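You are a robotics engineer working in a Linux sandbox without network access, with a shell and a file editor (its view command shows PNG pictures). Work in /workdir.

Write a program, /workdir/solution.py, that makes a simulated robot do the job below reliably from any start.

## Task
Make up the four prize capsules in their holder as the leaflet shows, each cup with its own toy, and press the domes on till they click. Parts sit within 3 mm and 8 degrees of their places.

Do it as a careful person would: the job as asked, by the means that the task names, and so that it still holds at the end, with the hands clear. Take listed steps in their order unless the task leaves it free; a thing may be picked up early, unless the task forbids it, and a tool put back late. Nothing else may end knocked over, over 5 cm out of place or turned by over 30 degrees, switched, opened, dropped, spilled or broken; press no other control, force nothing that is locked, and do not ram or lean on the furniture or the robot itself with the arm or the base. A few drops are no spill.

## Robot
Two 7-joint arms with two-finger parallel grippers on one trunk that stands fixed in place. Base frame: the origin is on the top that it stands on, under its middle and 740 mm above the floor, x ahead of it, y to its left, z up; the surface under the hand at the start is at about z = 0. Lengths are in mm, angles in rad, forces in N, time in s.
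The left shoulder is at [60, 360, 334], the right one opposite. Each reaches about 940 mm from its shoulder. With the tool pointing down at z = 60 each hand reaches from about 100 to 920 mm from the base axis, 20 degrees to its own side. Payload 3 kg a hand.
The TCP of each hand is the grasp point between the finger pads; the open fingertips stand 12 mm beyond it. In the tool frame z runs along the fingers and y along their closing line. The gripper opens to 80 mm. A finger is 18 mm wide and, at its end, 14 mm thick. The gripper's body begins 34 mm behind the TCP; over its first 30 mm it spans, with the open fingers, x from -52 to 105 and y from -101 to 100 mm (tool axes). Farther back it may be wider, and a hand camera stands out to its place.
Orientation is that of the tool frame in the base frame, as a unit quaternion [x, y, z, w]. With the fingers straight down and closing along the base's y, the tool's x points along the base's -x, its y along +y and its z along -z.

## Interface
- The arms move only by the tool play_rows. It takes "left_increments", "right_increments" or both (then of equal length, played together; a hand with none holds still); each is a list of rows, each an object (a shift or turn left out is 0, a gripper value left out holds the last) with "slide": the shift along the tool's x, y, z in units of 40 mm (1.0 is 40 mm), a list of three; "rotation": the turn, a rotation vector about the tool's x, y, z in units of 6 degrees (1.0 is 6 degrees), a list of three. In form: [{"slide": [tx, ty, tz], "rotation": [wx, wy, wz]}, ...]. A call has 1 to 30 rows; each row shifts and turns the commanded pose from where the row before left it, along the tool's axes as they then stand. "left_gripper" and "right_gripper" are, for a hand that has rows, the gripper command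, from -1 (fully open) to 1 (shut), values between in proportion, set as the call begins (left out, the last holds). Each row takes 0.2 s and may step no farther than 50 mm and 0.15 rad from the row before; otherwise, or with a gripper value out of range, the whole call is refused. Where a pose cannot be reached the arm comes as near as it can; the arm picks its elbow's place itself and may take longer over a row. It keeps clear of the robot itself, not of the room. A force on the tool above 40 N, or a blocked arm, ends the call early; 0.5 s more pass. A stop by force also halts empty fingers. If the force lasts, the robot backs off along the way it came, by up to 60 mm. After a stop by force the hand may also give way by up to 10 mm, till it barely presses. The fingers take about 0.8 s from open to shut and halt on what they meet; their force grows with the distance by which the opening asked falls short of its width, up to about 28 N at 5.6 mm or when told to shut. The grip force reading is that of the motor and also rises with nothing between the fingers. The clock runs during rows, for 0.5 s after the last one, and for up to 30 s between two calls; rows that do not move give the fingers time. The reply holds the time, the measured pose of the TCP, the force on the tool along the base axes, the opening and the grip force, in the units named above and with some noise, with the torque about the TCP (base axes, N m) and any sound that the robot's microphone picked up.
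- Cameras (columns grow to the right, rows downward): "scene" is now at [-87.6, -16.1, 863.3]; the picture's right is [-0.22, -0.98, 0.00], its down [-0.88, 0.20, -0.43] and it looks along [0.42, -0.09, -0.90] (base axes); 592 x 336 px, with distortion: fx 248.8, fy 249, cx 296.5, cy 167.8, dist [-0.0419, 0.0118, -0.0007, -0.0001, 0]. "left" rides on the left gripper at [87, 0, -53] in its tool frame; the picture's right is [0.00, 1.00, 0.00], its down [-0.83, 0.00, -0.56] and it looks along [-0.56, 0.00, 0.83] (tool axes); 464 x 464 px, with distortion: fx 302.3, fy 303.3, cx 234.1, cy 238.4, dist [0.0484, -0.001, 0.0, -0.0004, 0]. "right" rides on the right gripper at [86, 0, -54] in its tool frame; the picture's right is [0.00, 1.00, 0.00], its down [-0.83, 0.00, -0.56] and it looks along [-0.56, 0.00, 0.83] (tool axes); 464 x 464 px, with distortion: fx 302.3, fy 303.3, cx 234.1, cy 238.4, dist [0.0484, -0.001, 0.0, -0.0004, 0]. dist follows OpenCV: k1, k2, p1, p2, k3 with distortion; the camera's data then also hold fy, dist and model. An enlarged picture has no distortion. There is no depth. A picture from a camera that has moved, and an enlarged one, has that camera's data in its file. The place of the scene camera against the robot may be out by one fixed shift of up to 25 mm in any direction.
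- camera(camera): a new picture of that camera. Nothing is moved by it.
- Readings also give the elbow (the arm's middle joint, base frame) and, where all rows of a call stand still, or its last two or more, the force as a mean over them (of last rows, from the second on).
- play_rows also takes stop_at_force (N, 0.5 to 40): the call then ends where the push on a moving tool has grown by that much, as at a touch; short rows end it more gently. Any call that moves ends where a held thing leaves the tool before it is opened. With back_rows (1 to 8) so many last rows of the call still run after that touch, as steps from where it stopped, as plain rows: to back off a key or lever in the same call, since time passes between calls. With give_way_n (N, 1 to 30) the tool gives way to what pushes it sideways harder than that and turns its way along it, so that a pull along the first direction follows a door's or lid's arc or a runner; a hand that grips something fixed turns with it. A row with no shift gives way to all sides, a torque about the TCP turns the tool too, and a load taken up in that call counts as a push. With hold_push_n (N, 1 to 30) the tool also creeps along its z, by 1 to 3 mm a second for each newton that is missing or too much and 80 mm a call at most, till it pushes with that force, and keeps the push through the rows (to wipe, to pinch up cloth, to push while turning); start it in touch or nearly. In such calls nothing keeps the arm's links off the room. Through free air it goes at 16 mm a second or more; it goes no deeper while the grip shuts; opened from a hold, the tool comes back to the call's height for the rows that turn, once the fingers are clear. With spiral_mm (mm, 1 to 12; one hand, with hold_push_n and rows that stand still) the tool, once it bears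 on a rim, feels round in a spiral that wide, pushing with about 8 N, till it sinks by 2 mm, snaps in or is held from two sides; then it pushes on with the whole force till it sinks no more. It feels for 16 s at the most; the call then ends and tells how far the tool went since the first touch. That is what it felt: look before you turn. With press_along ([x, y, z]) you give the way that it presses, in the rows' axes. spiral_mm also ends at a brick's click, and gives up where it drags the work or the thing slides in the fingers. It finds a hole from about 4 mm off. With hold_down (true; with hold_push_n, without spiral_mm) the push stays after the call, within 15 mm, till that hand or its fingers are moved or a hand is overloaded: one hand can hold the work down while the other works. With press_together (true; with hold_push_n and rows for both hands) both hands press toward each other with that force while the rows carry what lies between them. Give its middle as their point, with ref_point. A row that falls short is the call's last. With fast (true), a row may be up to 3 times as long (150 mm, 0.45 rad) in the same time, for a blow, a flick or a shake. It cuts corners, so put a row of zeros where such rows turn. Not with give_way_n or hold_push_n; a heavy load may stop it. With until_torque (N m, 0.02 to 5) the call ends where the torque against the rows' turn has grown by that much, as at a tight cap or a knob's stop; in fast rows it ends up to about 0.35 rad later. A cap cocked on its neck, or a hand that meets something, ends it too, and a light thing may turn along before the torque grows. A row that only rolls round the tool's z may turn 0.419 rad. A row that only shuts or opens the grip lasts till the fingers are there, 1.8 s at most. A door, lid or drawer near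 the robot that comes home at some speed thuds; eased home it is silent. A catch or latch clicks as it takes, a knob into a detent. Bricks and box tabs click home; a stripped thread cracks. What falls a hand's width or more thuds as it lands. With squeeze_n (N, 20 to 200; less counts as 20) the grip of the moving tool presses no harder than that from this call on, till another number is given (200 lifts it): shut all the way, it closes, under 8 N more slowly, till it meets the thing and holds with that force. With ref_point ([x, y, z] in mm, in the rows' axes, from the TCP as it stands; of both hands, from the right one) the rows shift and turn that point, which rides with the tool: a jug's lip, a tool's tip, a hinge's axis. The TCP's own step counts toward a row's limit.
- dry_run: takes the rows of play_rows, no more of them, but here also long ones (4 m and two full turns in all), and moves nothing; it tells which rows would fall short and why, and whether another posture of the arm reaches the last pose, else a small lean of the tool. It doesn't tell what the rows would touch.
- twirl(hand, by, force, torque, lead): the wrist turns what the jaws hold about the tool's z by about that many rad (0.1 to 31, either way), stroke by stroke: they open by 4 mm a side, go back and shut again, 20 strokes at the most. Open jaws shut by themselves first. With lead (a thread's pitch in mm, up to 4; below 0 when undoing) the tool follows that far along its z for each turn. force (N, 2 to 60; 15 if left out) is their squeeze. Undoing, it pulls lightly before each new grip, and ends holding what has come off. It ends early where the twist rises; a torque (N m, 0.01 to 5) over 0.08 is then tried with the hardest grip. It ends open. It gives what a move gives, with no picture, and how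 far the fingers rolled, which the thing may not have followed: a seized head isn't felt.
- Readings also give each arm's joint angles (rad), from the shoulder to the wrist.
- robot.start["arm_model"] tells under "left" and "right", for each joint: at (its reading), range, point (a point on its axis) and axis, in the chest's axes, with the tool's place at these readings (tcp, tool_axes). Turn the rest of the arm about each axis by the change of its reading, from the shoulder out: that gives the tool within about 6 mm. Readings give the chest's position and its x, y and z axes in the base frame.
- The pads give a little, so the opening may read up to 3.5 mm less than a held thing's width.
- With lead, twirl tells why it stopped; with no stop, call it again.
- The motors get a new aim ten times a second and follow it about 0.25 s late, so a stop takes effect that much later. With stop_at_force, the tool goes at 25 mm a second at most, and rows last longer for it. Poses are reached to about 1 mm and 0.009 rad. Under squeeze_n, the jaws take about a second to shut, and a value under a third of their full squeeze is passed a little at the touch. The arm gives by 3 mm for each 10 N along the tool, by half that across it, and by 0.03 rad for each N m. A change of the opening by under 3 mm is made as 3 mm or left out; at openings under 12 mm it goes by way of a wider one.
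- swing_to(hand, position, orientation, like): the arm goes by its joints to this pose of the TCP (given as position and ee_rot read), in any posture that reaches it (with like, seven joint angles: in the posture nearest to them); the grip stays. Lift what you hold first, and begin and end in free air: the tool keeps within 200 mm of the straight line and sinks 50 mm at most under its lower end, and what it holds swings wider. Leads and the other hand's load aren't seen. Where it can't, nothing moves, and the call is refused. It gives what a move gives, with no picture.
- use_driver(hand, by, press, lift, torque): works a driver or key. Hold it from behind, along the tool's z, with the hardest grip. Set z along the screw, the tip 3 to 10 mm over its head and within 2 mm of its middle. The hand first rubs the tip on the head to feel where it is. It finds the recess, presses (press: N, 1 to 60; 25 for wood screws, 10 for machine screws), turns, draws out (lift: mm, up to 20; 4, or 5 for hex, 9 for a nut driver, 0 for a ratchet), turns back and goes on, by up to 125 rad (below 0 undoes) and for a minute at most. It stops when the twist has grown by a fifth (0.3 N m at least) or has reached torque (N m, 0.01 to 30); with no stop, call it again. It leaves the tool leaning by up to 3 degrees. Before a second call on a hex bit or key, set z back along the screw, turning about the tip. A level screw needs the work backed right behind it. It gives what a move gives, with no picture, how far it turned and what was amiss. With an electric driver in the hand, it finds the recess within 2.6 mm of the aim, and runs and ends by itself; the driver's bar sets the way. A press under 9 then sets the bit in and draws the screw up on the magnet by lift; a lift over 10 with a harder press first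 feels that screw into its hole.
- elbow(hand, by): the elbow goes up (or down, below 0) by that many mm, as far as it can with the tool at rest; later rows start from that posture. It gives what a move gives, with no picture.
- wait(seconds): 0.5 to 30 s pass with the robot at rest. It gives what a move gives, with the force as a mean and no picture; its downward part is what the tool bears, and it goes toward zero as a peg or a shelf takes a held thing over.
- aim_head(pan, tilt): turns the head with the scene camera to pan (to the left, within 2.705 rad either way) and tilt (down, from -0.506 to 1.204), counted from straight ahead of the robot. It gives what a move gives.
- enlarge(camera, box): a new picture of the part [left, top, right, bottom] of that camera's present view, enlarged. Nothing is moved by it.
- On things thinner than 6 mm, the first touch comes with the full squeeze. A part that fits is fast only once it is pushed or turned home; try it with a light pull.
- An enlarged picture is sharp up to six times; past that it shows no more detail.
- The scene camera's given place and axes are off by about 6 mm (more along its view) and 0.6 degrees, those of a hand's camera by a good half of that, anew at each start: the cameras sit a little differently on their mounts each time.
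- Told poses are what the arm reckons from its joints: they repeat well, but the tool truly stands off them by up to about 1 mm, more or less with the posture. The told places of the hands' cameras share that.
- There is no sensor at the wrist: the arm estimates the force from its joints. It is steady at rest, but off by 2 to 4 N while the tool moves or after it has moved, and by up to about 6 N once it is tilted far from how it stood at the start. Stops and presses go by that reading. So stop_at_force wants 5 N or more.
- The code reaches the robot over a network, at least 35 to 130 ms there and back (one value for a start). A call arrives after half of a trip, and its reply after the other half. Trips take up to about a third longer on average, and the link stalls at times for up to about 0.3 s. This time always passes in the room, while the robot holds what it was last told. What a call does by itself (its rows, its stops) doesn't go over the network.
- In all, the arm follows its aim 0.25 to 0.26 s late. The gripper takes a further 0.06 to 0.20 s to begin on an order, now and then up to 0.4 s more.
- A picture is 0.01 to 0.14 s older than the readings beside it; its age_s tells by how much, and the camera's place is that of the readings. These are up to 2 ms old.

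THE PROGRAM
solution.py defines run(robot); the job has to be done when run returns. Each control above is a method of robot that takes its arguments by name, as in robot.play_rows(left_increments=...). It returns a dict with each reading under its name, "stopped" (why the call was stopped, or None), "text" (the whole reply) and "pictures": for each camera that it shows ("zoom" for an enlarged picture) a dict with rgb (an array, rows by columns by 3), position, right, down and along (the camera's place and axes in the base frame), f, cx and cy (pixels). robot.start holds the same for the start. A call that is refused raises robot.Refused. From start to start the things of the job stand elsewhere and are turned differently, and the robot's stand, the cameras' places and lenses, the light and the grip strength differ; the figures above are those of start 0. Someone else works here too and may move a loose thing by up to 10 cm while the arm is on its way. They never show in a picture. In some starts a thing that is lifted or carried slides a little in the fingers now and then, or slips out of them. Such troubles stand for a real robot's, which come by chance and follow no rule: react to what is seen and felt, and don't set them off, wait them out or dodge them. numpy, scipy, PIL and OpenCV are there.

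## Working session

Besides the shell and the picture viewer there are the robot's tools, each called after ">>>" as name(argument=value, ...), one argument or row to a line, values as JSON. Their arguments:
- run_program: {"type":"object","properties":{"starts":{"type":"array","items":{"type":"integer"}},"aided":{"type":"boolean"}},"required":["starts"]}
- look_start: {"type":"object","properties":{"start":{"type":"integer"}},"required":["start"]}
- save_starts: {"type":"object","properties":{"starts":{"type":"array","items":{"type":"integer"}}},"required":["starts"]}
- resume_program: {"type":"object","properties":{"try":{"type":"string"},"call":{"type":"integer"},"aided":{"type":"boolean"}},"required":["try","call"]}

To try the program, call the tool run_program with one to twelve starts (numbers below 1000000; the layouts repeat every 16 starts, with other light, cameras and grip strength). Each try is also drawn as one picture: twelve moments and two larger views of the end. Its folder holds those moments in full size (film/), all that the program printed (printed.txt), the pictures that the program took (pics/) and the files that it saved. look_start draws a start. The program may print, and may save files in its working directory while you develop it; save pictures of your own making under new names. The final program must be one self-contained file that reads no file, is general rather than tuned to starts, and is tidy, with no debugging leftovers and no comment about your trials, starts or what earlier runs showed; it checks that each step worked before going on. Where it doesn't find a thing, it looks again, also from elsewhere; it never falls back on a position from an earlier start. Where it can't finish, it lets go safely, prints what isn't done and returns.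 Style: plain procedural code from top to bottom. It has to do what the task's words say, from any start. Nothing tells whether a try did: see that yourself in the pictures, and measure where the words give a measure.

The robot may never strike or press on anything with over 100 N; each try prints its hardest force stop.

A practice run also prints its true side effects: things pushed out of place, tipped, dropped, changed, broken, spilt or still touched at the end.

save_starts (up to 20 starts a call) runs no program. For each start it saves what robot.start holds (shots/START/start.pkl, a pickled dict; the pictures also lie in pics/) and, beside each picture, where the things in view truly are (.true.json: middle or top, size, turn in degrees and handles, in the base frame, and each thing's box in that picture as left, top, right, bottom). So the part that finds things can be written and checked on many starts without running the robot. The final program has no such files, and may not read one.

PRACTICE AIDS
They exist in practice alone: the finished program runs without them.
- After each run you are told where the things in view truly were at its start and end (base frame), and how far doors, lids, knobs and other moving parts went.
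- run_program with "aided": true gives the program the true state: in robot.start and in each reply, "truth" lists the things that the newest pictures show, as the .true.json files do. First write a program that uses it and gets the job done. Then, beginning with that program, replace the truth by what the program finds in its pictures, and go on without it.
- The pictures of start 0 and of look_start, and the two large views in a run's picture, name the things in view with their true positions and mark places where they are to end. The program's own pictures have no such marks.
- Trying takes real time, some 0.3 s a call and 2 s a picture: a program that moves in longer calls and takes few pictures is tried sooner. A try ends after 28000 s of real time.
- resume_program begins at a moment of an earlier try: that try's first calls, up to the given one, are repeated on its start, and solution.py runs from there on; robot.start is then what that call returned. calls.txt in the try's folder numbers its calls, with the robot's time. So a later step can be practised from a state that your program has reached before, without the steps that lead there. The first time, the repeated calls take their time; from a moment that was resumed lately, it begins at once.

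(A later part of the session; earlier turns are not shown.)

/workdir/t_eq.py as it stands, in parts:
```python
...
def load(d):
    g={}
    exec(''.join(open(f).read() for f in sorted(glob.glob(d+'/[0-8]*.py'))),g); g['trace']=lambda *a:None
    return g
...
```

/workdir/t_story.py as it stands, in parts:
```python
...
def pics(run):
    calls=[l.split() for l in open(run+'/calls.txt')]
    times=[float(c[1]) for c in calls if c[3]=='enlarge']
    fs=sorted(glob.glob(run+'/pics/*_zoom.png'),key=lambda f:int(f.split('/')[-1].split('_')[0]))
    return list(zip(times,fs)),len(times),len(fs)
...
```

>>> run_program(
  starts=[1018,1019,1020,1021,1022,1023,1024,1025,1026,1027,1028,1030],
)

```text
start 1018: the program ran to its end; ended at 500 s after 364 calls; force stops 0; side effects: none; picture: runs/079_start1018/film.png
truly, at the start (base frame, mm): pink capsule cup middle [257.0, 98.0, 13.0], turned -170.0 degrees; toy doll middle [469.0, -59.0, 16.0], turned -37.0 degrees; blue capsule cup middle [320.0, 426.0, 13.0], turned -54.0 degrees; toy cat middle [456.0, 64.0, 18.0], turned -99.0 degrees; orange capsule cup middle [436.0, 255.0, 13.0], turned 116.0 degrees; toy chick middle [422.0, -129.0, 16.0], turned -62.0 degrees; purple capsule cup middle [189.0, 218.0, 13.0], turned 127.0 degrees; toy frog middle [148.0, 38.0, 15.0], turned -135.0 degrees; clear capsule dome middle [425.0, -420.0, 16.0], turned 149.0 degrees; clear capsule dome middle [173.0, -211.0, 16.0], turned 71.0 degrees; clear capsule dome middle [267.0, -167.0, 16.0], turned -180.0 degrees; clear capsule dome middle [269.0, -301.0, 16.0], turned 69.0 degrees; capsule leaflet middle [623.0, -7.0, 133.0], turned -88.0 degrees; gift box leaflet middle [901.0, 330.0, 133.0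], turned 90.0 degrees
truly, at the end (base frame, mm): pink capsule cup middle [340.0, 90.0, 25.0], turned -170.0 degrees; toy doll middle [340.0, 91.0, 32.0], turned -90.0 degrees; blue capsule cup middle [339.0, 10.0, 25.0], turned 156.0 degrees; toy cat middle [340.0, 10.0, 34.0], turned -90.0 degrees; orange capsule cup middle [340.0, -70.0, 25.0], turned 56.0 degrees; toy chick middle [340.0, -70.0, 32.0], turned -91.0 degrees; purple capsule cup middle [340.0, -150.0, 25.0], turned 52.0 degrees; toy frog middle [338.0, -149.0, 31.0], turned -92.0 degrees; clear capsule dome middle [340.0, -150.0, 50.0], turned -166.0 degrees; clear capsule dome middle [339.0, 10.0, 50.0], turned 131.0 degrees; clear capsule dome middle [340.0, 90.0, 50.0], turned -150.0 degrees; clear capsule dome middle [340.0, -70.0, 50.0], turned 69.0 degrees

start 1019: the program ran to its end; ended at 526 s after 385 calls; force stops 0; side effects: none; picture: runs/079_start1019/film.png
truly, at the start (base frame, mm): pink capsule cup middle [423.0, 281.0, 13.0], turned -76.0 degrees; toy doll middle [333.0, -154.0, 16.0], turned 162.0 degrees; blue capsule cup middle [433.0, 142.0, 13.0], turned -175.0 degrees; toy cat middle [473.0, 37.0, 18.0], turned -103.0 degrees; orange capsule cup middle [44.0, 148.0, 13.0], turned 172.0 degrees; toy chick middle [204.0, 173.0, 16.0], turned -58.0 degrees; purple capsule cup middle [511.0, 379.0, 13.0], turned 102.0 degrees; toy frog middle [450.0, -31.0, 15.0], turned -83.0 degrees; clear capsule dome middle [209.0, 58.0, 16.0], turned -41.0 degrees; clear capsule dome middle [255.0, -274.0, 16.0], turned 118.0 degrees; clear capsule dome middle [404.0, -189.0, 16.0], turned 42.0 degrees; clear capsule dome middle [117.0, -177.0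, 16.0], turned 58.0 degrees; capsule leaflet middle [621.0, -46.0, 133.0], turned -95.0 degrees; gift box leaflet middle [901.0, 430.0, 133.0], turned 90.0 degrees
truly, at the end (base frame, mm): pink capsule cup middle [339.0, 190.0, 25.0], turned -46.0 degrees; toy doll middle [340.0, 190.0, 32.0], turned -90.0 degrees; blue capsule cup middle [340.0, 110.0, 25.0], turned -161.0 degrees; toy cat middle [341.0, 110.0, 34.0], turned -90.0 degrees; orange capsule cup middle [341.0, 30.0, 25.0], turned 67.0 degrees; toy chick middle [341.0, 30.0, 32.0], turned -91.0 degrees; purple capsule cup middle [340.0, -50.0, 25.0], turned 43.0 degrees; toy frog middle [340.0, -50.0, 31.0], turned -91.0 degrees; clear capsule dome middle [339.0, 190.0, 50.0], turned -41.0 degrees; clear capsule dome middle [340.0, -50.0, 50.0], turned 103.0 degrees; clear capsule dome middle [340.0, 110.0, 50.0], turned 102.0 degrees; clear capsule dome middle [341.0, 30.0, 50.0], turned 119.0 degrees; dish cloth middle [551.0, -799.0, 41.0], its own corners [[392.0, -954.0, 41.0], [695.0, -957.0, 42.0], [703.0, -653.0, 41.0], [401.0, -651.0, 41.0]], 100% lying open

start 1020: the program ran to its end; ended at 652 s after 469 calls; force stops 0; side effects: none; picture: runs/079_start1020/film.png
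truly, at the start (base frame, mm): pink capsule cup middle [241.0, 226.0, 13.0], turned -121.0 degrees; toy doll middle [253.0, -387.0, 16.0], turned 116.0 degrees; blue capsule cup middle [336.0, 318.0, 13.0], turned 21.0 degrees; toy cat middle [432.0, -223.0, 18.0], turned 48.0 degrees; orange capsule cup middle [435.0, 86.0, 13.0], turned 164.0 degrees; toy chick middle [264.0, -124.0, 16.0], turned -76.0 degrees; purple capsule cup middle [110.0, 47.0, 13.0], turned 175.0 degrees; toy frog middle [185.0, -26.0, 15.0], turned -153.0 degrees; clear capsule dome middle [455.0, -288.0, 16.0], turned 75.0 degrees; clear capsule dome middle [435.0, -114.0, 16.0], turned -67.0 degrees; clear capsule dome middle [160.0, -190.0, 16.0], turned 21.0 degrees; capsule leaflet middle [630.0, -213.0, 133.0], turned -91.0 degrees
truly, at the end (base frame, mm): pink capsule cup middle [340.0, -10.0, 25.0], turned 179.0 degrees; toy doll middle [341.0, -10.0, 32.0], turned -91.0 degrees; blue capsule cup middle [341.0, -90.0, 25.0], turned 12.0 degrees; toy cat middle [341.0, -90.0, 34.0], turned -90.0 degrees; orange capsule cup middle [340.0, -169.0, 25.0], turned 165.0 degrees; toy chick middle [341.0, -170.0, 32.0], turned -90.0 degrees; purple capsule cup middle [340.0, -250.0, 25.0], turned -102.0 degrees; toy frog middle [340.0, -249.0, 31.0], turned -91.0 degrees; clear capsule dome middle [341.0, -90.0, 50.0], turned 76.0 degrees; clear capsule dome middle [340.0, -169.0, 50.0], turned -119.0 degrees; clear capsule dome middle [340.0, -10.0, 50.0], turned 49.0 degrees; clear capsule dome middle [340.0, -250.0, 50.0], turned 92.0 degrees

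start 1021: the program ran to its end; ended at 596 s after 428 calls; force stops 0; side effects: none; picture: runs/079_start1021/film.png
truly, at the start (base frame, mm): pink capsule cup middle [81.0, 93.0, 13.0], turned -43.0 degrees; toy doll middle [318.0, -171.0, 16.0], turned 13.0 degrees; blue capsule cup middle [444.0, 70.0, 13.0], turned -176.0 degrees; toy cat middle [517.0, 377.0, 18.0], turned -159.0 degrees; orange capsule cup middle [433.0, 288.0, 13.0], turned 9.0 degrees; toy chick middle [408.0, 150.0, 16.0], turned -120.0 degrees; toy frog middle [234.0, 263.0, 15.0], turned 78.0 degrees; clear capsule dome middle [425.0, -132.0, 16.0], turned -140.0 degrees; clear capsule dome middle [185.0, -147.0, 16.0], turned 89.0 degrees; clear capsule dome middle [153.0, -53.0, 16.0], turned 27.0 degrees; clear capsule dome middle [359.0, -323.0, 16.0], turned -132.0 degrees; capsule leaflet middle [625.0, 97.0, 133.0], turned -83.0 degrees
truly, at the end (base frame, mm): pink capsule cup middle [340.0, 190.0, 25.0], turned 152.0 degrees; toy doll middle [339.0, 190.0, 32.0], turned -90.0 degrees; blue capsule cup middle [340.0, 110.0, 25.0], turned -162.0 degrees; toy cat middle [340.0, 111.0, 34.0], turned -90.0 degrees; orange capsule cup middle [340.0, 29.0, 25.0], turned 4.0 degrees; toy chick middle [340.0, 30.0, 32.0], turned -90.0 degrees; purple capsule cup middle [339.0, -50.0, 25.0], turned 156.0 degrees; toy frog middle [339.0, -50.0, 31.0], turned -91.0 degrees; clear capsule dome middle [340.0, 110.0, 50.0], turned -95.0 degrees; clear capsule dome middle [340.0, 29.0, 50.0], turned 124.0 degrees; clear capsule dome middle [340.0, 190.0, 50.0], turned 42.0 degrees; clear capsule dome middle [339.0, -50.0, 50.0], turned -72.0 degrees;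 dish cloth middle [551.0, -799.0, 41.0], its own corners [[393.0, -954.0, 41.0], [696.0, -957.0, 42.0], [704.0, -653.0, 41.0], [401.0, -651.0, 41.0]], 100% lying open

start 1022: the program ran to its end; ended at 557 s after 397 calls; force stops 0; side effects: none; picture: runs/079_start1022/film.png
truly, at the start (base frame, mm): pink capsule cup middle [434.0, 398.0, 13.0], turned 24.0 degrees; toy doll middle [253.0, 74.0, 16.0], turned 46.0 degrees; blue capsule cup middle [134.0, 115.0, 13.0], turned -17.0 degrees; toy cat middle [421.0, -197.0, 18.0], turned 151.0 degrees; orange capsule cup middle [69.0, 217.0, 13.0], turned -150.0 degrees; toy chick middle [233.0, -138.0, 16.0], turned -104.0 degrees; purple capsule cup middle [471.0, 305.0, 13.0], turned 128.0 degrees; toy frog middle [183.0, -90.0, 15.0], turned -168.0 degrees; clear capsule dome middle [183.0, -209.0, 16.0], turned 71.0 degrees; clear capsule dome middle [275.0, -467.0, 16.0], turned 178.0 degrees; clear capsule dome middle [434.0, -33.0, 16.0], turned -105.0 degrees; clear capsule dome middle [391.0, -345.0, 16.0], turned -81.0 degrees; capsule leaflet middle [616.0, 8.0, 133.0], turned -101.0 degrees
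truly, at the end (base frame, mm): pink capsule cup middle [340.0, 90.0, 25.0], turned 9.0 degrees; toy doll middle [340.0, 90.0, 32.0], turned -90.0 degrees; blue capsule cup middle [341.0, 10.0, 25.0], turned -77.0 degrees; toy cat middle [341.0, 10.0, 34.0], turned -90.0 degrees; orange capsule cup middle [340.0, -70.0, 25.0], turned 143.0 degrees; toy chick middle [340.0, -69.0, 32.0], turned -90.0 degrees; purple capsule cup middle [340.0, -150.0, 25.0], turned 113.0 degrees; toy frog middle [339.0, -150.0, 31.0], turned -90.0 degrees; clear capsule dome middle [341.0, 10.0, 50.0], turned 131.0 degrees; clear capsule dome middle [340.0, -150.0, 50.0], turned -48.0 degrees; clear capsule dome middle [340.0, 90.0, 50.0], turned 14.0 degrees; clear capsule dome middle [340.0, -70.0, 50.0], turned -7.0 degrees

start 1023: the program ran to its end; ended at 597 s after 426 calls; force stops 0; side effects: none; picture: runs/079_start1023/film.png
truly, at the start (base frame, mm): pink capsule cup middle [399.0, 330.0, 13.0], turned -4.0 degrees; toy doll middle [425.0, 107.0, 16.0], turned -68.0 degrees; blue capsule cup middle [92.0, 183.0, 13.0], turned 76.0 degrees; toy cat middle [397.0, 402.0, 18.0], turned -30.0 degrees; orange capsule cup middle [208.0, 142.0, 13.0], turned 81.0 degrees; toy chick middle [264.0, 35.0, 16.0], turned -99.0 degrees; purple capsule cup middle [189.0, 278.0, 13.0], turned 106.0 degrees; toy frog middle [438.0, 238.0, 15.0], turned 78.0 degrees; clear capsule dome middle [428.0, 5.0, 16.0], turned 66.0 degrees; clear capsule dome middle [251.0, -258.0, 16.0], turned -152.0 degrees; clear capsule dome middle [390.0, -211.0, 16.0], turned -116.0 degrees; clear capsule dome middle [248.0, -392.0, 16.0], turned -59.0 degrees; capsule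 leaflet middle [599.0, 13.0, 133.0], turned -91.0 degrees
truly, at the end (base frame, mm): pink capsule cup middle [340.0, 191.0, 25.0], turned -15.0 degrees; toy doll middle [340.0, 190.0, 32.0], turned -90.0 degrees; blue capsule cup middle [340.0, 110.0, 25.0], turned 32.0 degrees; toy cat middle [340.0, 110.0, 34.0], turned -90.0 degrees; orange capsule cup middle [340.0, 30.0, 25.0], turned 81.0 degrees; toy chick middle [339.0, 30.0, 32.0], turned -90.0 degrees; purple capsule cup middle [340.0, -49.0, 25.0], turned 76.0 degrees; toy frog middle [341.0, -49.0, 31.0], turned -93.0 degrees; clear capsule dome middle [340.0, 191.0, 50.0], turned -53.0 degrees; clear capsule dome middle [340.0, 30.0, 50.0], turned -92.0 degrees; clear capsule dome middle [340.0, 110.0, 50.0], turned -56.0 degrees; clear capsule dome middle [340.0, -49.0, 50.0], turned 167.0 degrees; dish cloth middle [551.0, -799.0, 41.0], its own corners [[393.0, -954.0, 41.0], [696.0, -957.0, 42.0], [704.0, -653.0, 41.0], [401.0, -651.0, 41.0]], 100% lying open

start 1024: the program ran to its end; ended at 598 s after 411 calls; force stops 0; side effects: none; picture: runs/079_start1024/film.png
truly, at the start (base frame, mm): pink capsule cup middle [82.0, 184.0, 13.0], turned 34.0 degrees; toy doll middle [198.0, -45.0, 16.0], turned 23.0 degrees; blue capsule cup middle [312.0, 185.0, 13.0], turned 163.0 degrees; toy cat middle [306.0, 258.0, 18.0], turned 11.0 degrees; orange capsule cup middle [229.0, 289.0, 13.0], turned -108.0 degrees; toy chick middle [118.0, -204.0, 16.0], turned 118.0 degrees; purple capsule cup middle [391.0, 300.0, 13.0], turned -136.0 degrees; toy frog middle [197.0, 8.0, 15.0], turned 126.0 degrees; clear capsule dome middle [216.0, -342.0, 16.0], turned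 37.0 degrees; clear capsule dome middle [400.0, -273.0, 16.0], turned 149.0 degrees; clear capsule dome middle [82.0, -117.0, 16.0], turned 34.0 degrees; clear capsule dome middle [193.0, -434.0, 16.0], turned -82.0 degrees; capsule leaflet middle [575.0, 34.0, 133.0], turned -83.0 degrees; white gift box tuck flap middle [986.0, -80.0, 2.0], turned to -0.0 degrees (shut 90.0, open 0.0); gift box leaflet middle [851.0, 280.0, 133.0], turned 90.0 degrees
truly, at the end (base frame, mm): pink capsule cup middle [290.0, 40.0, 25.0], turned 4.0 degrees; toy doll middle [290.0, 40.0, 32.0], turned -91.0 degrees; blue capsule cup middle [290.0, -40.0, 25.0], turned 163.0 degrees; toy cat middle [290.0, -40.0, 34.0], turned -90.0 degrees; orange capsule cup middle [290.0, -119.0, 25.0], turned 147.0 degrees; toy chick middle [290.0, -120.0, 32.0], turned -91.0 degrees; purple capsule cup middle [290.0, -199.0, 25.0], turned -136.0 degrees; toy frog middle [289.0, -199.0, 31.0], turned -91.0 degrees; clear capsule dome middle [290.0, -119.0, 50.0], turned 143.0 degrees; clear capsule dome middle [290.0, -40.0, 50.0], turned 148.0 degrees; clear capsule dome middle [290.0, 40.0, 50.0], turned 168.0 degrees; clear capsule dome middle [290.0, -199.0, 50.0], turned -180.0 degrees
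truly, parts that move: white gift box tuck flap turns from 90 (shut) to 0 (open) degrees: -0 at the start, -0 to -0 on the way, -0 at the end

start 1025: the program ran to its end; ended at 553 s after 395 calls; force stops 0; side effects: none; picture: runs/079_start1025/film.png
truly, at the start (base frame, mm): pink capsule cup middle [233.0, 306.0, 13.0], turned 98.0 degrees; toy doll middle [262.0, -239.0, 16.0], turned 16.0 degrees; blue capsule cup middle [210.0, 135.0, 13.0], turned -11.0 degrees; toy cat middle [176.0, -242.0, 18.0], turned 148.0 degrees; orange capsule cup middle [445.0, -29.0, 13.0], turned -89.0 degrees; toy chick middle [367.0, -490.0, 16.0], turned -82.0 degrees; purple capsule cup middle [210.0, -93.0, 13.0], turned 52.0 degrees; toy frog middle [405.0, -182.0, 15.0], turned -104.0 degrees; clear capsule dome middle [428.0, -462.0, 16.0], turned -180.0 degrees; clear capsule dome middle [284.0, -431.0, 16.0], turned 121.0 degrees; clear capsule dome middle [395.0, -591.0, 16.0], turned -163.0 degrees; capsule leaflet middle [619.0, -154.0, 133.0], turned -89.0 degrees
truly, at the end (base frame, mm): pink capsule cup middle [340.0, -9.0, 25.0], turned 8.0 degrees; toy doll middle [340.0, -10.0, 32.0], turned -91.0 degrees; blue capsule cup middle [340.0, -90.0, 25.0], turned -12.0 degrees; toy cat middle [341.0, -90.0, 34.0], turned -90.0 degrees; orange capsule cup middle [340.0, -171.0, 25.0], turned -104.0 degrees; toy chick middle [340.0, -170.0, 32.0], turned -90.0 degrees; purple capsule cup middle [340.0, -249.0, 25.0], turned 81.0 degrees; toy frog middle [340.0, -250.0, 31.0], turned -88.0 degrees; clear capsule dome middle [340.0, -9.0, 50.0], turned 41.0 degrees; clear capsule dome middle [340.0, -171.0, 50.0], turned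 -179.0 degrees; clear capsule dome middle [340.0, -90.0, 50.0], turned -13.0 degrees; clear capsule dome middle [340.0, -249.0, 50.0], turned -103.0 degrees

start 1026: the program ran to its end; ended at 540 s after 384 calls; force stops 0; side effects: none; picture: runs/079_start1026/film.png
truly, at the start (base frame, mm): pink capsule cup middle [413.0, 207.0, 13.0], turned 65.0 degrees; toy doll middle [412.0, -326.0, 16.0], turned -104.0 degrees; blue capsule cup middle [484.0, 336.0, 13.0], turned -51.0 degrees; toy cat middle [473.0, 81.0, 18.0], turned 173.0 degrees; orange capsule cup middle [241.0, 124.0, 13.0], turned -25.0 degrees; toy chick middle [222.0, -39.0, 16.0], turned 14.0 degrees; purple capsule cup middle [283.0, 261.0, 13.0], turned -164.0 degrees; toy frog middle [481.0, 134.0, 15.0], turned 174.0 degrees; clear capsule dome middle [262.0, -409.0, 16.0], turned 126.0 degrees; clear capsule dome middle [175.0, -198.0, 16.0], turned 146.0 degrees; clear capsule dome middle [448.0, -25.0, 16.0], turned -136.0 degrees; clear capsule dome middle [406.0, -538.0, 16.0], turned 43.0 degrees; capsule leaflet middle [632.0, -27.0, 133.0], turned -88.0 degrees; gift box leaflet middle [901.0, 280.0, 133.0], turned 90.0 degrees
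truly, at the end (base frame, mm): pink capsule cup middle [340.0, 41.0, 25.0], turned 79.0 degrees; toy doll middle [340.0, 40.0, 32.0], turned -91.0 degrees; blue capsule cup middle [339.0, -40.0, 25.0], turned -51.0 degrees; toy cat middle [339.0, -40.0, 34.0], turned -92.0 degrees; orange capsule cup middle [340.0, -119.0, 25.0], turned -55.0 degrees; toy chick middle [341.0, -120.0, 32.0], turned -91.0 degrees; purple capsule cup middle [340.0, -201.0, 25.0], turned 166.0 degrees; toy frog middle [341.0, -201.0, 31.0], turned -91.0 degrees; clear capsule dome middle [340.0, -119.0, 50.0], turned -10.0 degrees; clear capsule dome middle [339.0, -40.0, 50.0], turned -169.0 degrees; clear capsule dome middle [340.0, 41.0, 50.0], turned -151.0 degrees; clear capsule dome middle [340.0, -201.0, 50.0], turned 74.0 degrees

start 1027: the program ran to its end; ended at 648 s after 439 calls; force stops 0; side effects: none; picture: runs/079_start1027/film.png
truly, at the start (base frame, mm): pink capsule cup middle [180.0, -80.0, 13.0], turned -157.0 degrees; toy doll middle [229.0, 125.0, 16.0], turned 54.0 degrees; blue capsule cup middle [310.0, 155.0, 13.0], turned -140.0 degrees; toy cat middle [235.0, -264.0, 18.0], turned -169.0 degrees; orange capsule cup middle [314.0, 339.0, 13.0], turned 96.0 degrees; toy chick middle [282.0, -512.0, 16.0], turned 133.0 degrees; purple capsule cup middle [444.0, -117.0, 13.0], turned 71.0 degrees; toy frog middle [93.0, 215.0, 15.0], turned -27.0 degrees; clear capsule dome middle [447.0, -353.0, 16.0], turned 132.0 degrees; clear capsule dome middle [273.0, -200.0, 16.0], turned -87.0 degrees; clear capsule dome middle [447.0, -255.0, 16.0], turned -158.0 degrees; capsule leaflet middle [632.0, -41.0, 133.0], turned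 -95.0 degrees
truly, at the end (base frame, mm): pink capsule cup middle [340.0, -9.0, 25.0], turned -127.0 degrees; toy doll middle [340.0, -10.0, 32.0], turned -90.0 degrees; blue capsule cup middle [340.0, -91.0, 25.0], turned 160.0 degrees; toy cat middle [341.0, -91.0, 34.0], turned -90.0 degrees; orange capsule cup middle [340.0, -169.0, 25.0], turned 67.0 degrees; toy chick middle [340.0, -169.0, 32.0], turned -90.0 degrees; purple capsule cup middle [340.0, -249.0, 25.0], turned 55.0 degrees; toy frog middle [340.0, -250.0, 31.0], turned -89.0 degrees; clear capsule dome middle [340.0, -169.0, 50.0], turned -168.0 degrees; clear capsule dome middle [340.0, -9.0, 50.0], turned -42.0 degrees; clear capsule dome middle [340.0, -91.0, 50.0], turned -173.0 degrees; clear capsule dome middle [340.0, -249.0, 50.0], turned 0.0 degrees

start 1028: the program ran to its end; ended at 641 s after 442 calls; force stops 0; side effects: none; picture: runs/079_start1028/film.png
truly, at the start (base frame, mm): pink capsule cup middle [472.0, 117.0, 13.0], turned -42.0 degrees; orange capsule cup middle [429.0, -102.0, 13.0], turned 145.0 degrees; purple capsule cup middle [175.0, 261.0, 13.0], turned -96.0 degrees; clear capsule dome middle [439.0, -273.0, 16.0], turned 34.0 degrees; capsule leaflet middle [624.0, -154.0, 133.0], turned -96.0 degrees
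truly, at the end (base frame, mm): pink capsule cup middle [340.0, -11.0, 25.0], turned -117.0 degrees; purple capsule cup middle [340.0, -250.0, 25.0], turned -180.0 degrees; toy frog middle [340.0, -249.0, 31.0], turned -92.0 degrees; clear capsule dome middle [340.0, -250.0, 50.0], turned -90.0 degrees

start 1030: the program ran to its end; ended at 534 s after 391 calls; force stops 0; side effects: none; picture: runs/079_start1030/film.png
truly, at the start (base frame, mm): pink capsule cup middle [377.0, 467.0, 13.0], turned 85.0 degrees; toy doll middle [435.0, 416.0, 16.0], turned 0.0 degrees; blue capsule cup middle [432.0, 145.0, 13.0], turned -102.0 degrees; toy cat middle [226.0, 79.0, 18.0], turned -76.0 degrees; orange capsule cup middle [150.0, 227.0, 13.0], turned 35.0 degrees; toy chick middle [410.0, 349.0, 16.0], turned 172.0 degrees; purple capsule cup middle [246.0, 299.0, 13.0], turned 111.0 degrees; toy frog middle [250.0, -82.0, 15.0], turned 38.0 degrees; clear capsule dome middle [246.0, 192.0, 16.0], turned -79.0 degrees; clear capsule dome middle [157.0, -221.0, 16.0], turned 148.0 degrees; clear capsule dome middle [434.0, -230.0, 16.0], turned -76.0 degrees; clear capsule dome middle [115.0, -72.0, 16.0], turned 58.0 degrees; capsule leaflet middle [638.0, 183.0, 133.0], turned -85.0 degrees
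truly, at the end (base frame, mm): pink capsule cup middle [340.0, 290.0, 25.0], turned 100.0 degrees; toy doll middle [340.0, 291.0, 32.0], turned -90.0 degrees; blue capsule cup middle [340.0, 210.0, 25.0], turned -87.0 degrees; toy cat middle [340.0, 210.0, 34.0], turned -90.0 degrees; orange capsule cup middle [339.0, 130.0, 25.0], turned -40.0 degrees; toy chick middle [340.0, 130.0, 32.0], turned -90.0 degrees; purple capsule cup middle [339.0, 50.0, 25.0], turned 6.0 degrees; toy frog middle [339.0, 50.0, 31.0], turned -89.0 degrees; clear capsule dome middle [340.0, 290.0, 50.0], turned -64.0 degrees; clear capsule dome middle [339.0, 50.0, 50.0], turned -150.0 degrees; clear capsule dome middle [339.0, 130.0, 50.0], turned 13.0 degrees; clear capsule dome middle [340.0, 210.0, 50.0], turned -168.0 degrees; dish cloth middle [551.0, -699.0, 41.0], its own corners [[393.0, -854.0, 41.0], [695.0, -857.0, 42.0], [704.0, -553.0, 41.0], [401.0, -551.0, 41.0]], 100% lying open
```

```bash
cd /workdir && ls runs | tail -30 && cmp solution.py final_079.py && echo same && cat t_story.py && ls runs/079_start1028 runs/079_start1028/film
```

```text
075_start145
075_start146
075_start147
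076_start1006
076_start1007
076_start1008
076_start1009
076_start1010
076_start1011
076_start1012
076_start1013
076_start1014
076_start1015
076_start1016
076_start1017
077_start15
078_start15
078_start18
079_start1018
079_start1019
079_start1020
079_start1021
079_start1022
079_start1023
079_start1024
079_start1025
079_start1026
079_start1027
079_start1028
079_start1030
same
import sys,glob,json,re,cv2,numpy as np
def pics(run):
    calls=[l.split() for l in open(run+'/calls.txt')]
    times=[float(c[1]) for c in calls if c[3]=='enlarge']
    fs=sorted(glob.glob(run+'/pics/*_zoom.png'),key=lambda f:int(f.split('/')[-1].split('_')[0]))
    return list(zip(times,fs)),len(times),len(fs)
if __name__=='__main__':
    run='runs/076_start'+sys.argv[1]; t0,t1=float(sys.argv[2]),float(sys.argv[3]); S=int(sys.argv[4]); cols=int(sys.argv[5])
    ps,a,b=pics(run); ims=[]
    for t,f in ps:
        j=json.load(open(f[:-4]+'.json'))
        if t0<=t<=t1 and j['position'][2]<330:
            im=cv2.resize(cv2.imread(f),(S,S),interpolation=cv2.INTER_AREA)
            cv2.putText(im,f'{t:.0f}',(2,12),0,0.42,(0,255,255),1); ims.append(im)
    while len(ims)%cols: ims.append(ims[0]*0)
    cv2.imwrite(sys.argv[6],np.vstack([np.hstack(ims[k:k+cols]) for k in range(0,len(ims),cols)])); print(a,b,len(ims))
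runs/079_start1028:
calls.txt
film
film.png
pics
printed.txt
solution.py

runs/079_start1028/film:
00_0s.png
01_23s.png
02_61s.png
03_85s.png
04_110s.png
05_157s.png
06_198s.png
07_283s.png
08_356s.png
09_441s.png
10_607s.png
11_641s.png
```

View /workdir/runs/079_start1028/film.png

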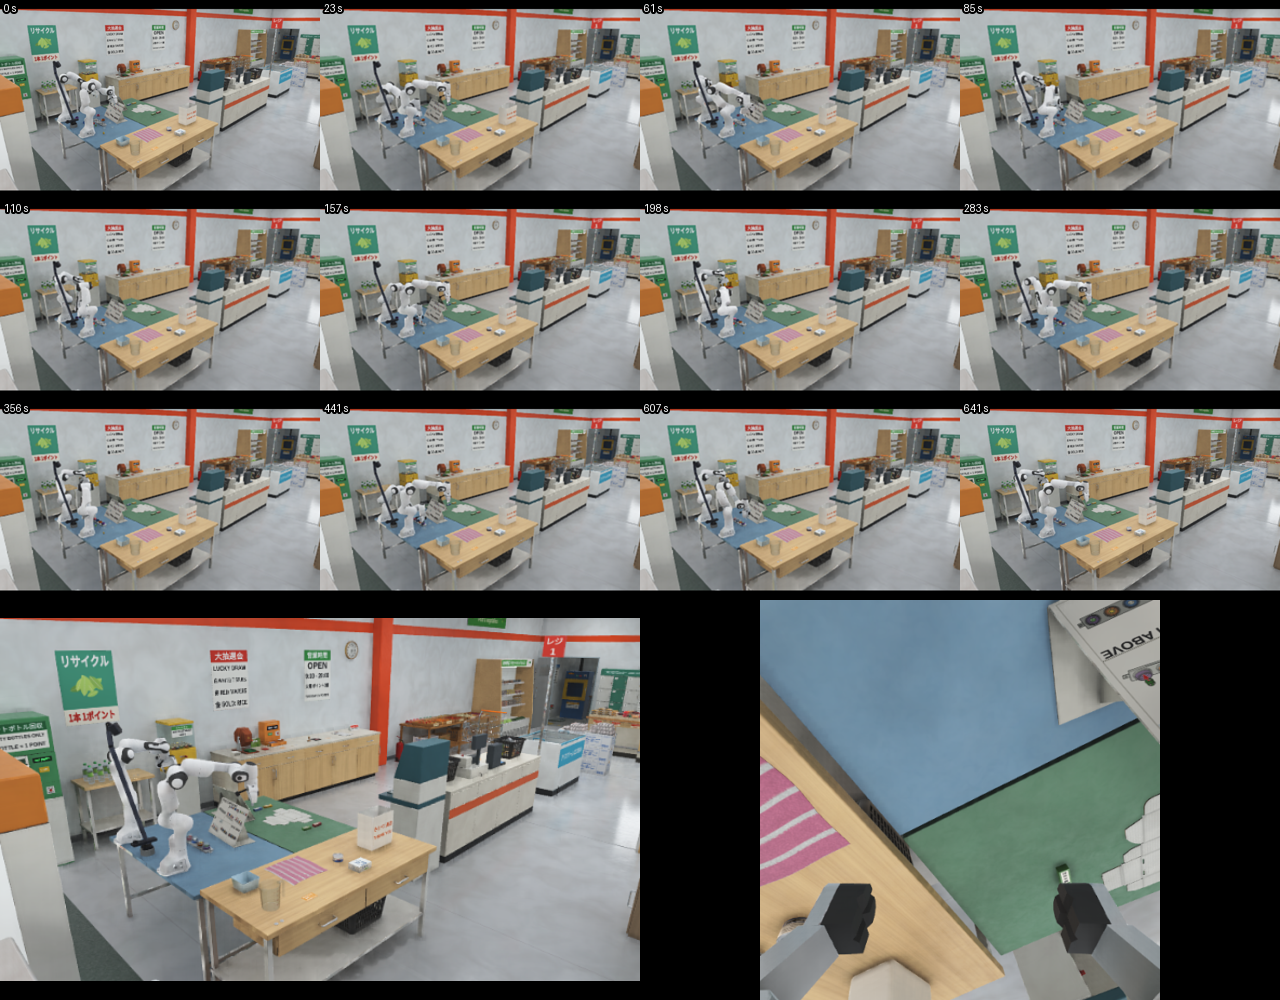

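```bash
cd /workdir && sed -i 's#runs/076_start#runs/079_start#' t_story.py && cat runs/079_start1028/printed.txt && python3 - <<'E'
import json
from t_story import pics
for s in [1018,1019,1020,1021,1022,1023,1024,1025,1026,1027,1028,1030]:
    run=f'runs/079_start{s}'
    ps,a,b=pics(run)
    head=[round(t) for t,f in ps if json.load(open(f[:-4]+'.json'))['position'][2]>700]
    n=len(open(run+'/calls.txt').readlines())
    print(s,a,b,'calls',n,'head looks',head,'end',round(ps[-1][0]))
E
tail -25 runs/079_start1028/calls.txt | cut -c1-150; ls runs/079_start1028/pics | tail -20
```

```text
1018 115 115 calls 364 head looks [12, 12, 12, 12, 12, 12, 12, 14, 60, 60, 60, 60, 60, 60, 60] end 494
1019 119 119 calls 385 head looks [12, 12, 12, 12, 12, 12, 12, 13, 58, 58, 58, 58, 58, 58, 58] end 519
1020 152 152 calls 469 head looks [12, 12, 12, 12, 12, 12, 12, 14, 53, 53, 53, 53, 54, 54, 54, 113, 113, 113, 113, 113, 113, 113, 596, 596, 596, 596, 596, 596, 596] end 646
1021 135 135 calls 428 head looks [11, 11, 11, 11, 11, 11, 12, 13, 57, 57, 57, 57, 58, 58, 58, 139, 140, 140, 140, 140, 140, 140] end 589
1022 123 123 calls 397 head looks [10, 10, 10, 10, 10, 10, 10, 12, 57, 57, 57, 58, 58, 58, 58] end 550
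1023 124 124 calls 426 head looks [12, 12, 12, 12, 12, 12, 13, 14, 59, 59, 59, 59, 59, 60, 60] end 590
1024 125 125 calls 411 head looks [12, 12, 12, 12, 12, 13, 13, 14, 59, 59, 59, 59, 59, 59, 59] end 590
1025 126 126 calls 395 head looks [13, 13, 13, 13, 13, 13, 13, 14, 54, 54, 54, 54, 54, 54, 54] end 544
1026 123 123 calls 384 head looks [13, 13, 13, 13, 13, 13, 13, 15, 60, 60, 60, 60, 60, 60, 60] end 533
1027 129 129 calls 439 head looks [10, 11, 11, 11, 11, 11, 11, 13, 53, 54, 54, 54, 54, 54, 54] end 639
1028 140 140 calls 442 head looks [] end 633
1030 121 121 calls 391 head looks [12, 12, 12, 12, 12, 12, 12, 13, 52, 52, 53, 53, 53, 53, 53] end 528
418 605.4 s swing_to
419 607.0 s swing_to
420 608.7 s swing_to
421 610.8 s play_rows
422 610.9 s enlarge
423 611.0 s enlarge
424 612.3 s play_rows
425 613.3 s play_rows
426 615.2 s play_rows
427 617.4 s play_rows
428 619.0 s play_rows
429 620.0 s play_rows
430 620.0 s enlarge
431 624.4 s play_rows
432 625.6 s play_rows
433 626.6 s play_rows
434 627.6 s play_rows
435 628.6 s play_rows
436 629.9 s play_rows
437 632.5 s play_rows
438 632.6 s enlarge
439 633.6 s play_rows
440 636.7 s swing_to
441 639.1 s swing_to
442 641.2 s swing_to
432_zoom.json
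432_zoom.png
439_zoom.json
439_zoom.png
452_zoom.json
452_zoom.png
457_zoom.json
457_zoom.png
458_zoom.json
458_zoom.png
462_zoom.json
462_zoom.png
470_zoom.json
470_zoom.png
471_zoom.json
471_zoom.png
478_zoom.json
478_zoom.png
486_zoom.json
486_zoom.png
```

```bash
cd /workdir && python3 - <<'E'
import json,collections
from t_story import pics
ps,a,b=pics('runs/079_start1028')
for t,f in ps:
    j=json.load(open(f[:-4]+'.json'))
    print(round(t),f.split('/')[-1],[round(x) for x in j['position']],end=' | ')
E
echo; grep -n "^def " solution.py | wc -l; grep -n "def run" -A70 solution.py
```

```text
12 007_zoom.png [183, 1, 454] | 12 008_zoom.png [183, 0, 454] | 12 010_zoom.png [183, 0, 454] | 12 011_zoom.png [183, 0, 454] | 12 012_zoom.png [183, 0, 454] | 13 013_zoom.png [183, 0, 454] | 13 014_zoom.png [183, 0, 454] | 14 015_zoom.png [183, 0, 454] | 21 019_zoom.png [249, -132, 275] | 26 023_zoom.png [302, -48, 155] | 28 025_zoom.png [246, -129, 154] | 31 028_zoom.png [302, -211, 154] | 40 033_zoom.png [254, -130, 274] | 44 037_zoom.png [308, -48, 154] | 47 039_zoom.png [251, -131, 154] | 50 042_zoom.png [309, -212, 154] | 54 044_zoom.png [189, -726, 375] | 61 048_zoom.png [188, 727, 374] | 66 050_zoom.png [357, -150, 374] | 69 053_zoom.png [356, 150, 374] | 73 056_zoom.png [592, -543, 374] | 76 058_zoom.png [428, 637, 375] | 80 061_zoom.png [601, -223, 374] | 83 063_zoom.png [497, 26, 124] | 83 064_zoom.png [497, 26, 124] | 89 069_zoom.png [493, 33, 78] | 96 074_zoom.png [265, -53, 124] | 96 075_zoom.png [265, -53, 124] | 106 083_zoom.png [265, -53, 136] | 106 084_zoom.png [265, -53, 136] | 108 086_zoom.png [98, -40, 125] | 108 087_zoom.png [98, -40, 125] | 114 092_zoom.png [100, -38, 79] | 120 097_zoom.png [265, -133, 126] | 120 098_zoom.png [265, -133, 126] | 130 105_zoom.png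 [265, -133, 136] | 130 106_zoom.png [265, -133, 136] | 137 110_zoom.png [363, -39, 125] | 138 111_zoom.png [363, -38, 125] | 143 116_zoom.png [366, -40, 78] | 149 121_zoom.png [263, -126, 127] | 150 122_zoom.png [263, -126, 127] | 159 129_zoom.png [263, -125, 136] | 159 130_zoom.png [263, -125, 136] | 170 136_zoom.png [283, 237, 84] | 172 138_zoom.png [274, 225, 84] | 172 139_zoom.png [274, 225, 84] | 198 156_zoom.png [358, 240, 164] | 199 157_zoom.png [358, 240, 164] | 202 159_zoom.png [400, 399, 164] | 207 161_zoom.png [199, 283, 164] | 214 164_zoom.png [221, 301, 124] | 214 165_zoom.png [221, 301, 124] | 220 169_zoom.png [222, 300, 78] | 232 177_zoom.png [265, -206, 126] | 232 178_zoom.png [265, -206, 126] | 241 185_zoom.png [266, -207, 136] | 241 186_zoom.png [266, -207, 136] | 249 191_zoom.png [178, -82, 135] | 250 192_zoom.png [178, -82, 135] | 252 194_zoom.png [168, -132, 134] | 252 195_zoom.png [168, -132, 134] | 258 200_zoom.png [168, -133, 89] | 264 204_zoom.png [252, -9, 137] | 264 205_zoom.png [252, -9, 137] | 274 213_zoom.png [252, -11, 151] | 274 214_zoom.png [252, -11, 151] | 276 216_zoom.png [175, 5, 135] | 276 217_zoom.png [175, 5, 135] | 280 219_zoom.png [311, 50, 136] | 280 220_zoom.png [311, 50, 136] | 283 223_zoom.png [342, -68, 135] | 284 224_zoom.png [342, -68, 135] | 286 226_zoom.png [368, -83, 165] | 286 227_zoom.png [368, -82, 164] | 295 232_zoom.png [167, -83, 164] | 304 238_zoom.png [325, 76, 165] | 308 240_zoom.png [353, -26, 136] | 308 241_zoom.png [353, -26, 136] | 314 245_zoom.png [353, -25, 90] | 332 256_zoom.png [322, 3, 136] | 333 257_zoom.png [322, 3, 136] | 336 260_zoom.png [216, 64, 135] | 336 261_zoom.png [216, 64, 135] | 340 263_zoom.png [155, -42, 135] | 340 264_zoom.png [155, -42, 135] | 349 269_zoom.png [207, -100, 135] | 350 270_zoom.png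 [207, -100, 135] | 356 275_zoom.png [208, -100, 90] | 363 279_zoom.png [254, -90, 146] | 363 280_zoom.png [254, -90, 146] | 372 286_zoom.png [253, -89, 151] | 372 287_zoom.png [253, -89, 151] | 379 291_zoom.png [213, -585, 135] | 379 292_zoom.png [213, -585, 135] | 380 294_zoom.png [225, -582, 135] | 380 295_zoom.png [225, -582, 135] | 386 299_zoom.png [225, -582, 89] | 400 309_zoom.png [254, -170, 150] | 400 310_zoom.png [254, -170, 150] | 409 316_zoom.png [253, -171, 152] | 410 317_zoom.png [253, -171, 152] | 418 322_zoom.png [158, -184, 129] | 418 323_zoom.png [158, -184, 129] | 420 325_zoom.png [165, -255, 128] | 420 326_zoom.png [165, -255, 128] | 426 330_zoom.png [164, -255, 82] | 434 334_zoom.png [277, -188, 144] | 434 335_zoom.png [277, -188, 144] | 443 342_zoom.png [278, -186, 145] | 445 344_zoom.png [255, -227, 144] | 445 345_zoom.png [255, -227, 144] | 448 347_zoom.png [132, -20, 114] | 448 348_zoom.png [132, -20, 114] | 454 352_zoom.png [129, -26, 68] | 461 357_zoom.png [264, 34, 122] | 462 358_zoom.png [264, 34, 122] | 473 368_zoom.png [265, 34, 142] | 488 378_zoom.png [264, 33, 142] | 492 382_zoom.png [376, -213, 114] | 492 383_zoom.png [376, -213, 114] | 498 387_zoom.png [376, -212, 68] | 508 392_zoom.png [277, -28, 122] | 508 393_zoom.png [277, -28, 122] | 520 403_zoom.png [277, -28, 141] | 536 415_zoom.png [277, -29, 142] | 542 419_zoom.png [260, -288, 114] | 542 420_zoom.png [260, -288, 114] | 547 425_zoom.png [253, -293, 68] | 557 431_zoom.png [278, -107, 122] | 557 432_zoom.png [278, -107, 122] | 567 439_zoom.png [278, -108, 142] | 584 452_zoom.png [278, -108, 142] | 593 457_zoom.png [358, -348, 113] | 593 458_zoom.png [358, -348, 113] | 599 462_zoom.png [355, -349, 68] | 611 470_zoom.png [278, -187, 122] | 611 471_zoom.png [278, -187, 122] | 620 478_zoom.png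 [280, -188, 141] | 633 486_zoom.png [280, -189, 142] | 
150
1771:def run(robot):
1772-    now.update(robot.start, robot=robot, clicks=0)
1773-    world.update(loose=[], done=[0] * 4, tops=[BANDS["seat"][1]] * 4, span=(-400, 400))
1774-    read_arm_models(robot.start)
1775-    for hand in HANDS:
1776-        take_aim_from_readings(hand)
1777-        note_mount(hand, robot.start["pictures"][hand])
1778-        rise(hand, 390)
1779-    try:
1780-        clear_the_view()
1781-        settle_cameras(survey())
1782-        look_over_table()
1783-        make_up_capsules()
1784-    except (Stuck, robot.Refused) as reason:
1785-        print(f"Nothing is done: {reason}.")
1786-    clear_the_view()
```

```bash
cd /workdir && python3 t_story.py 1028 440 640 300 6 m1028_end.png && python3 t_story.py 1028 100 446 200 9 m1028_mid.png
```

```text
140 140 36
140 140 90
```

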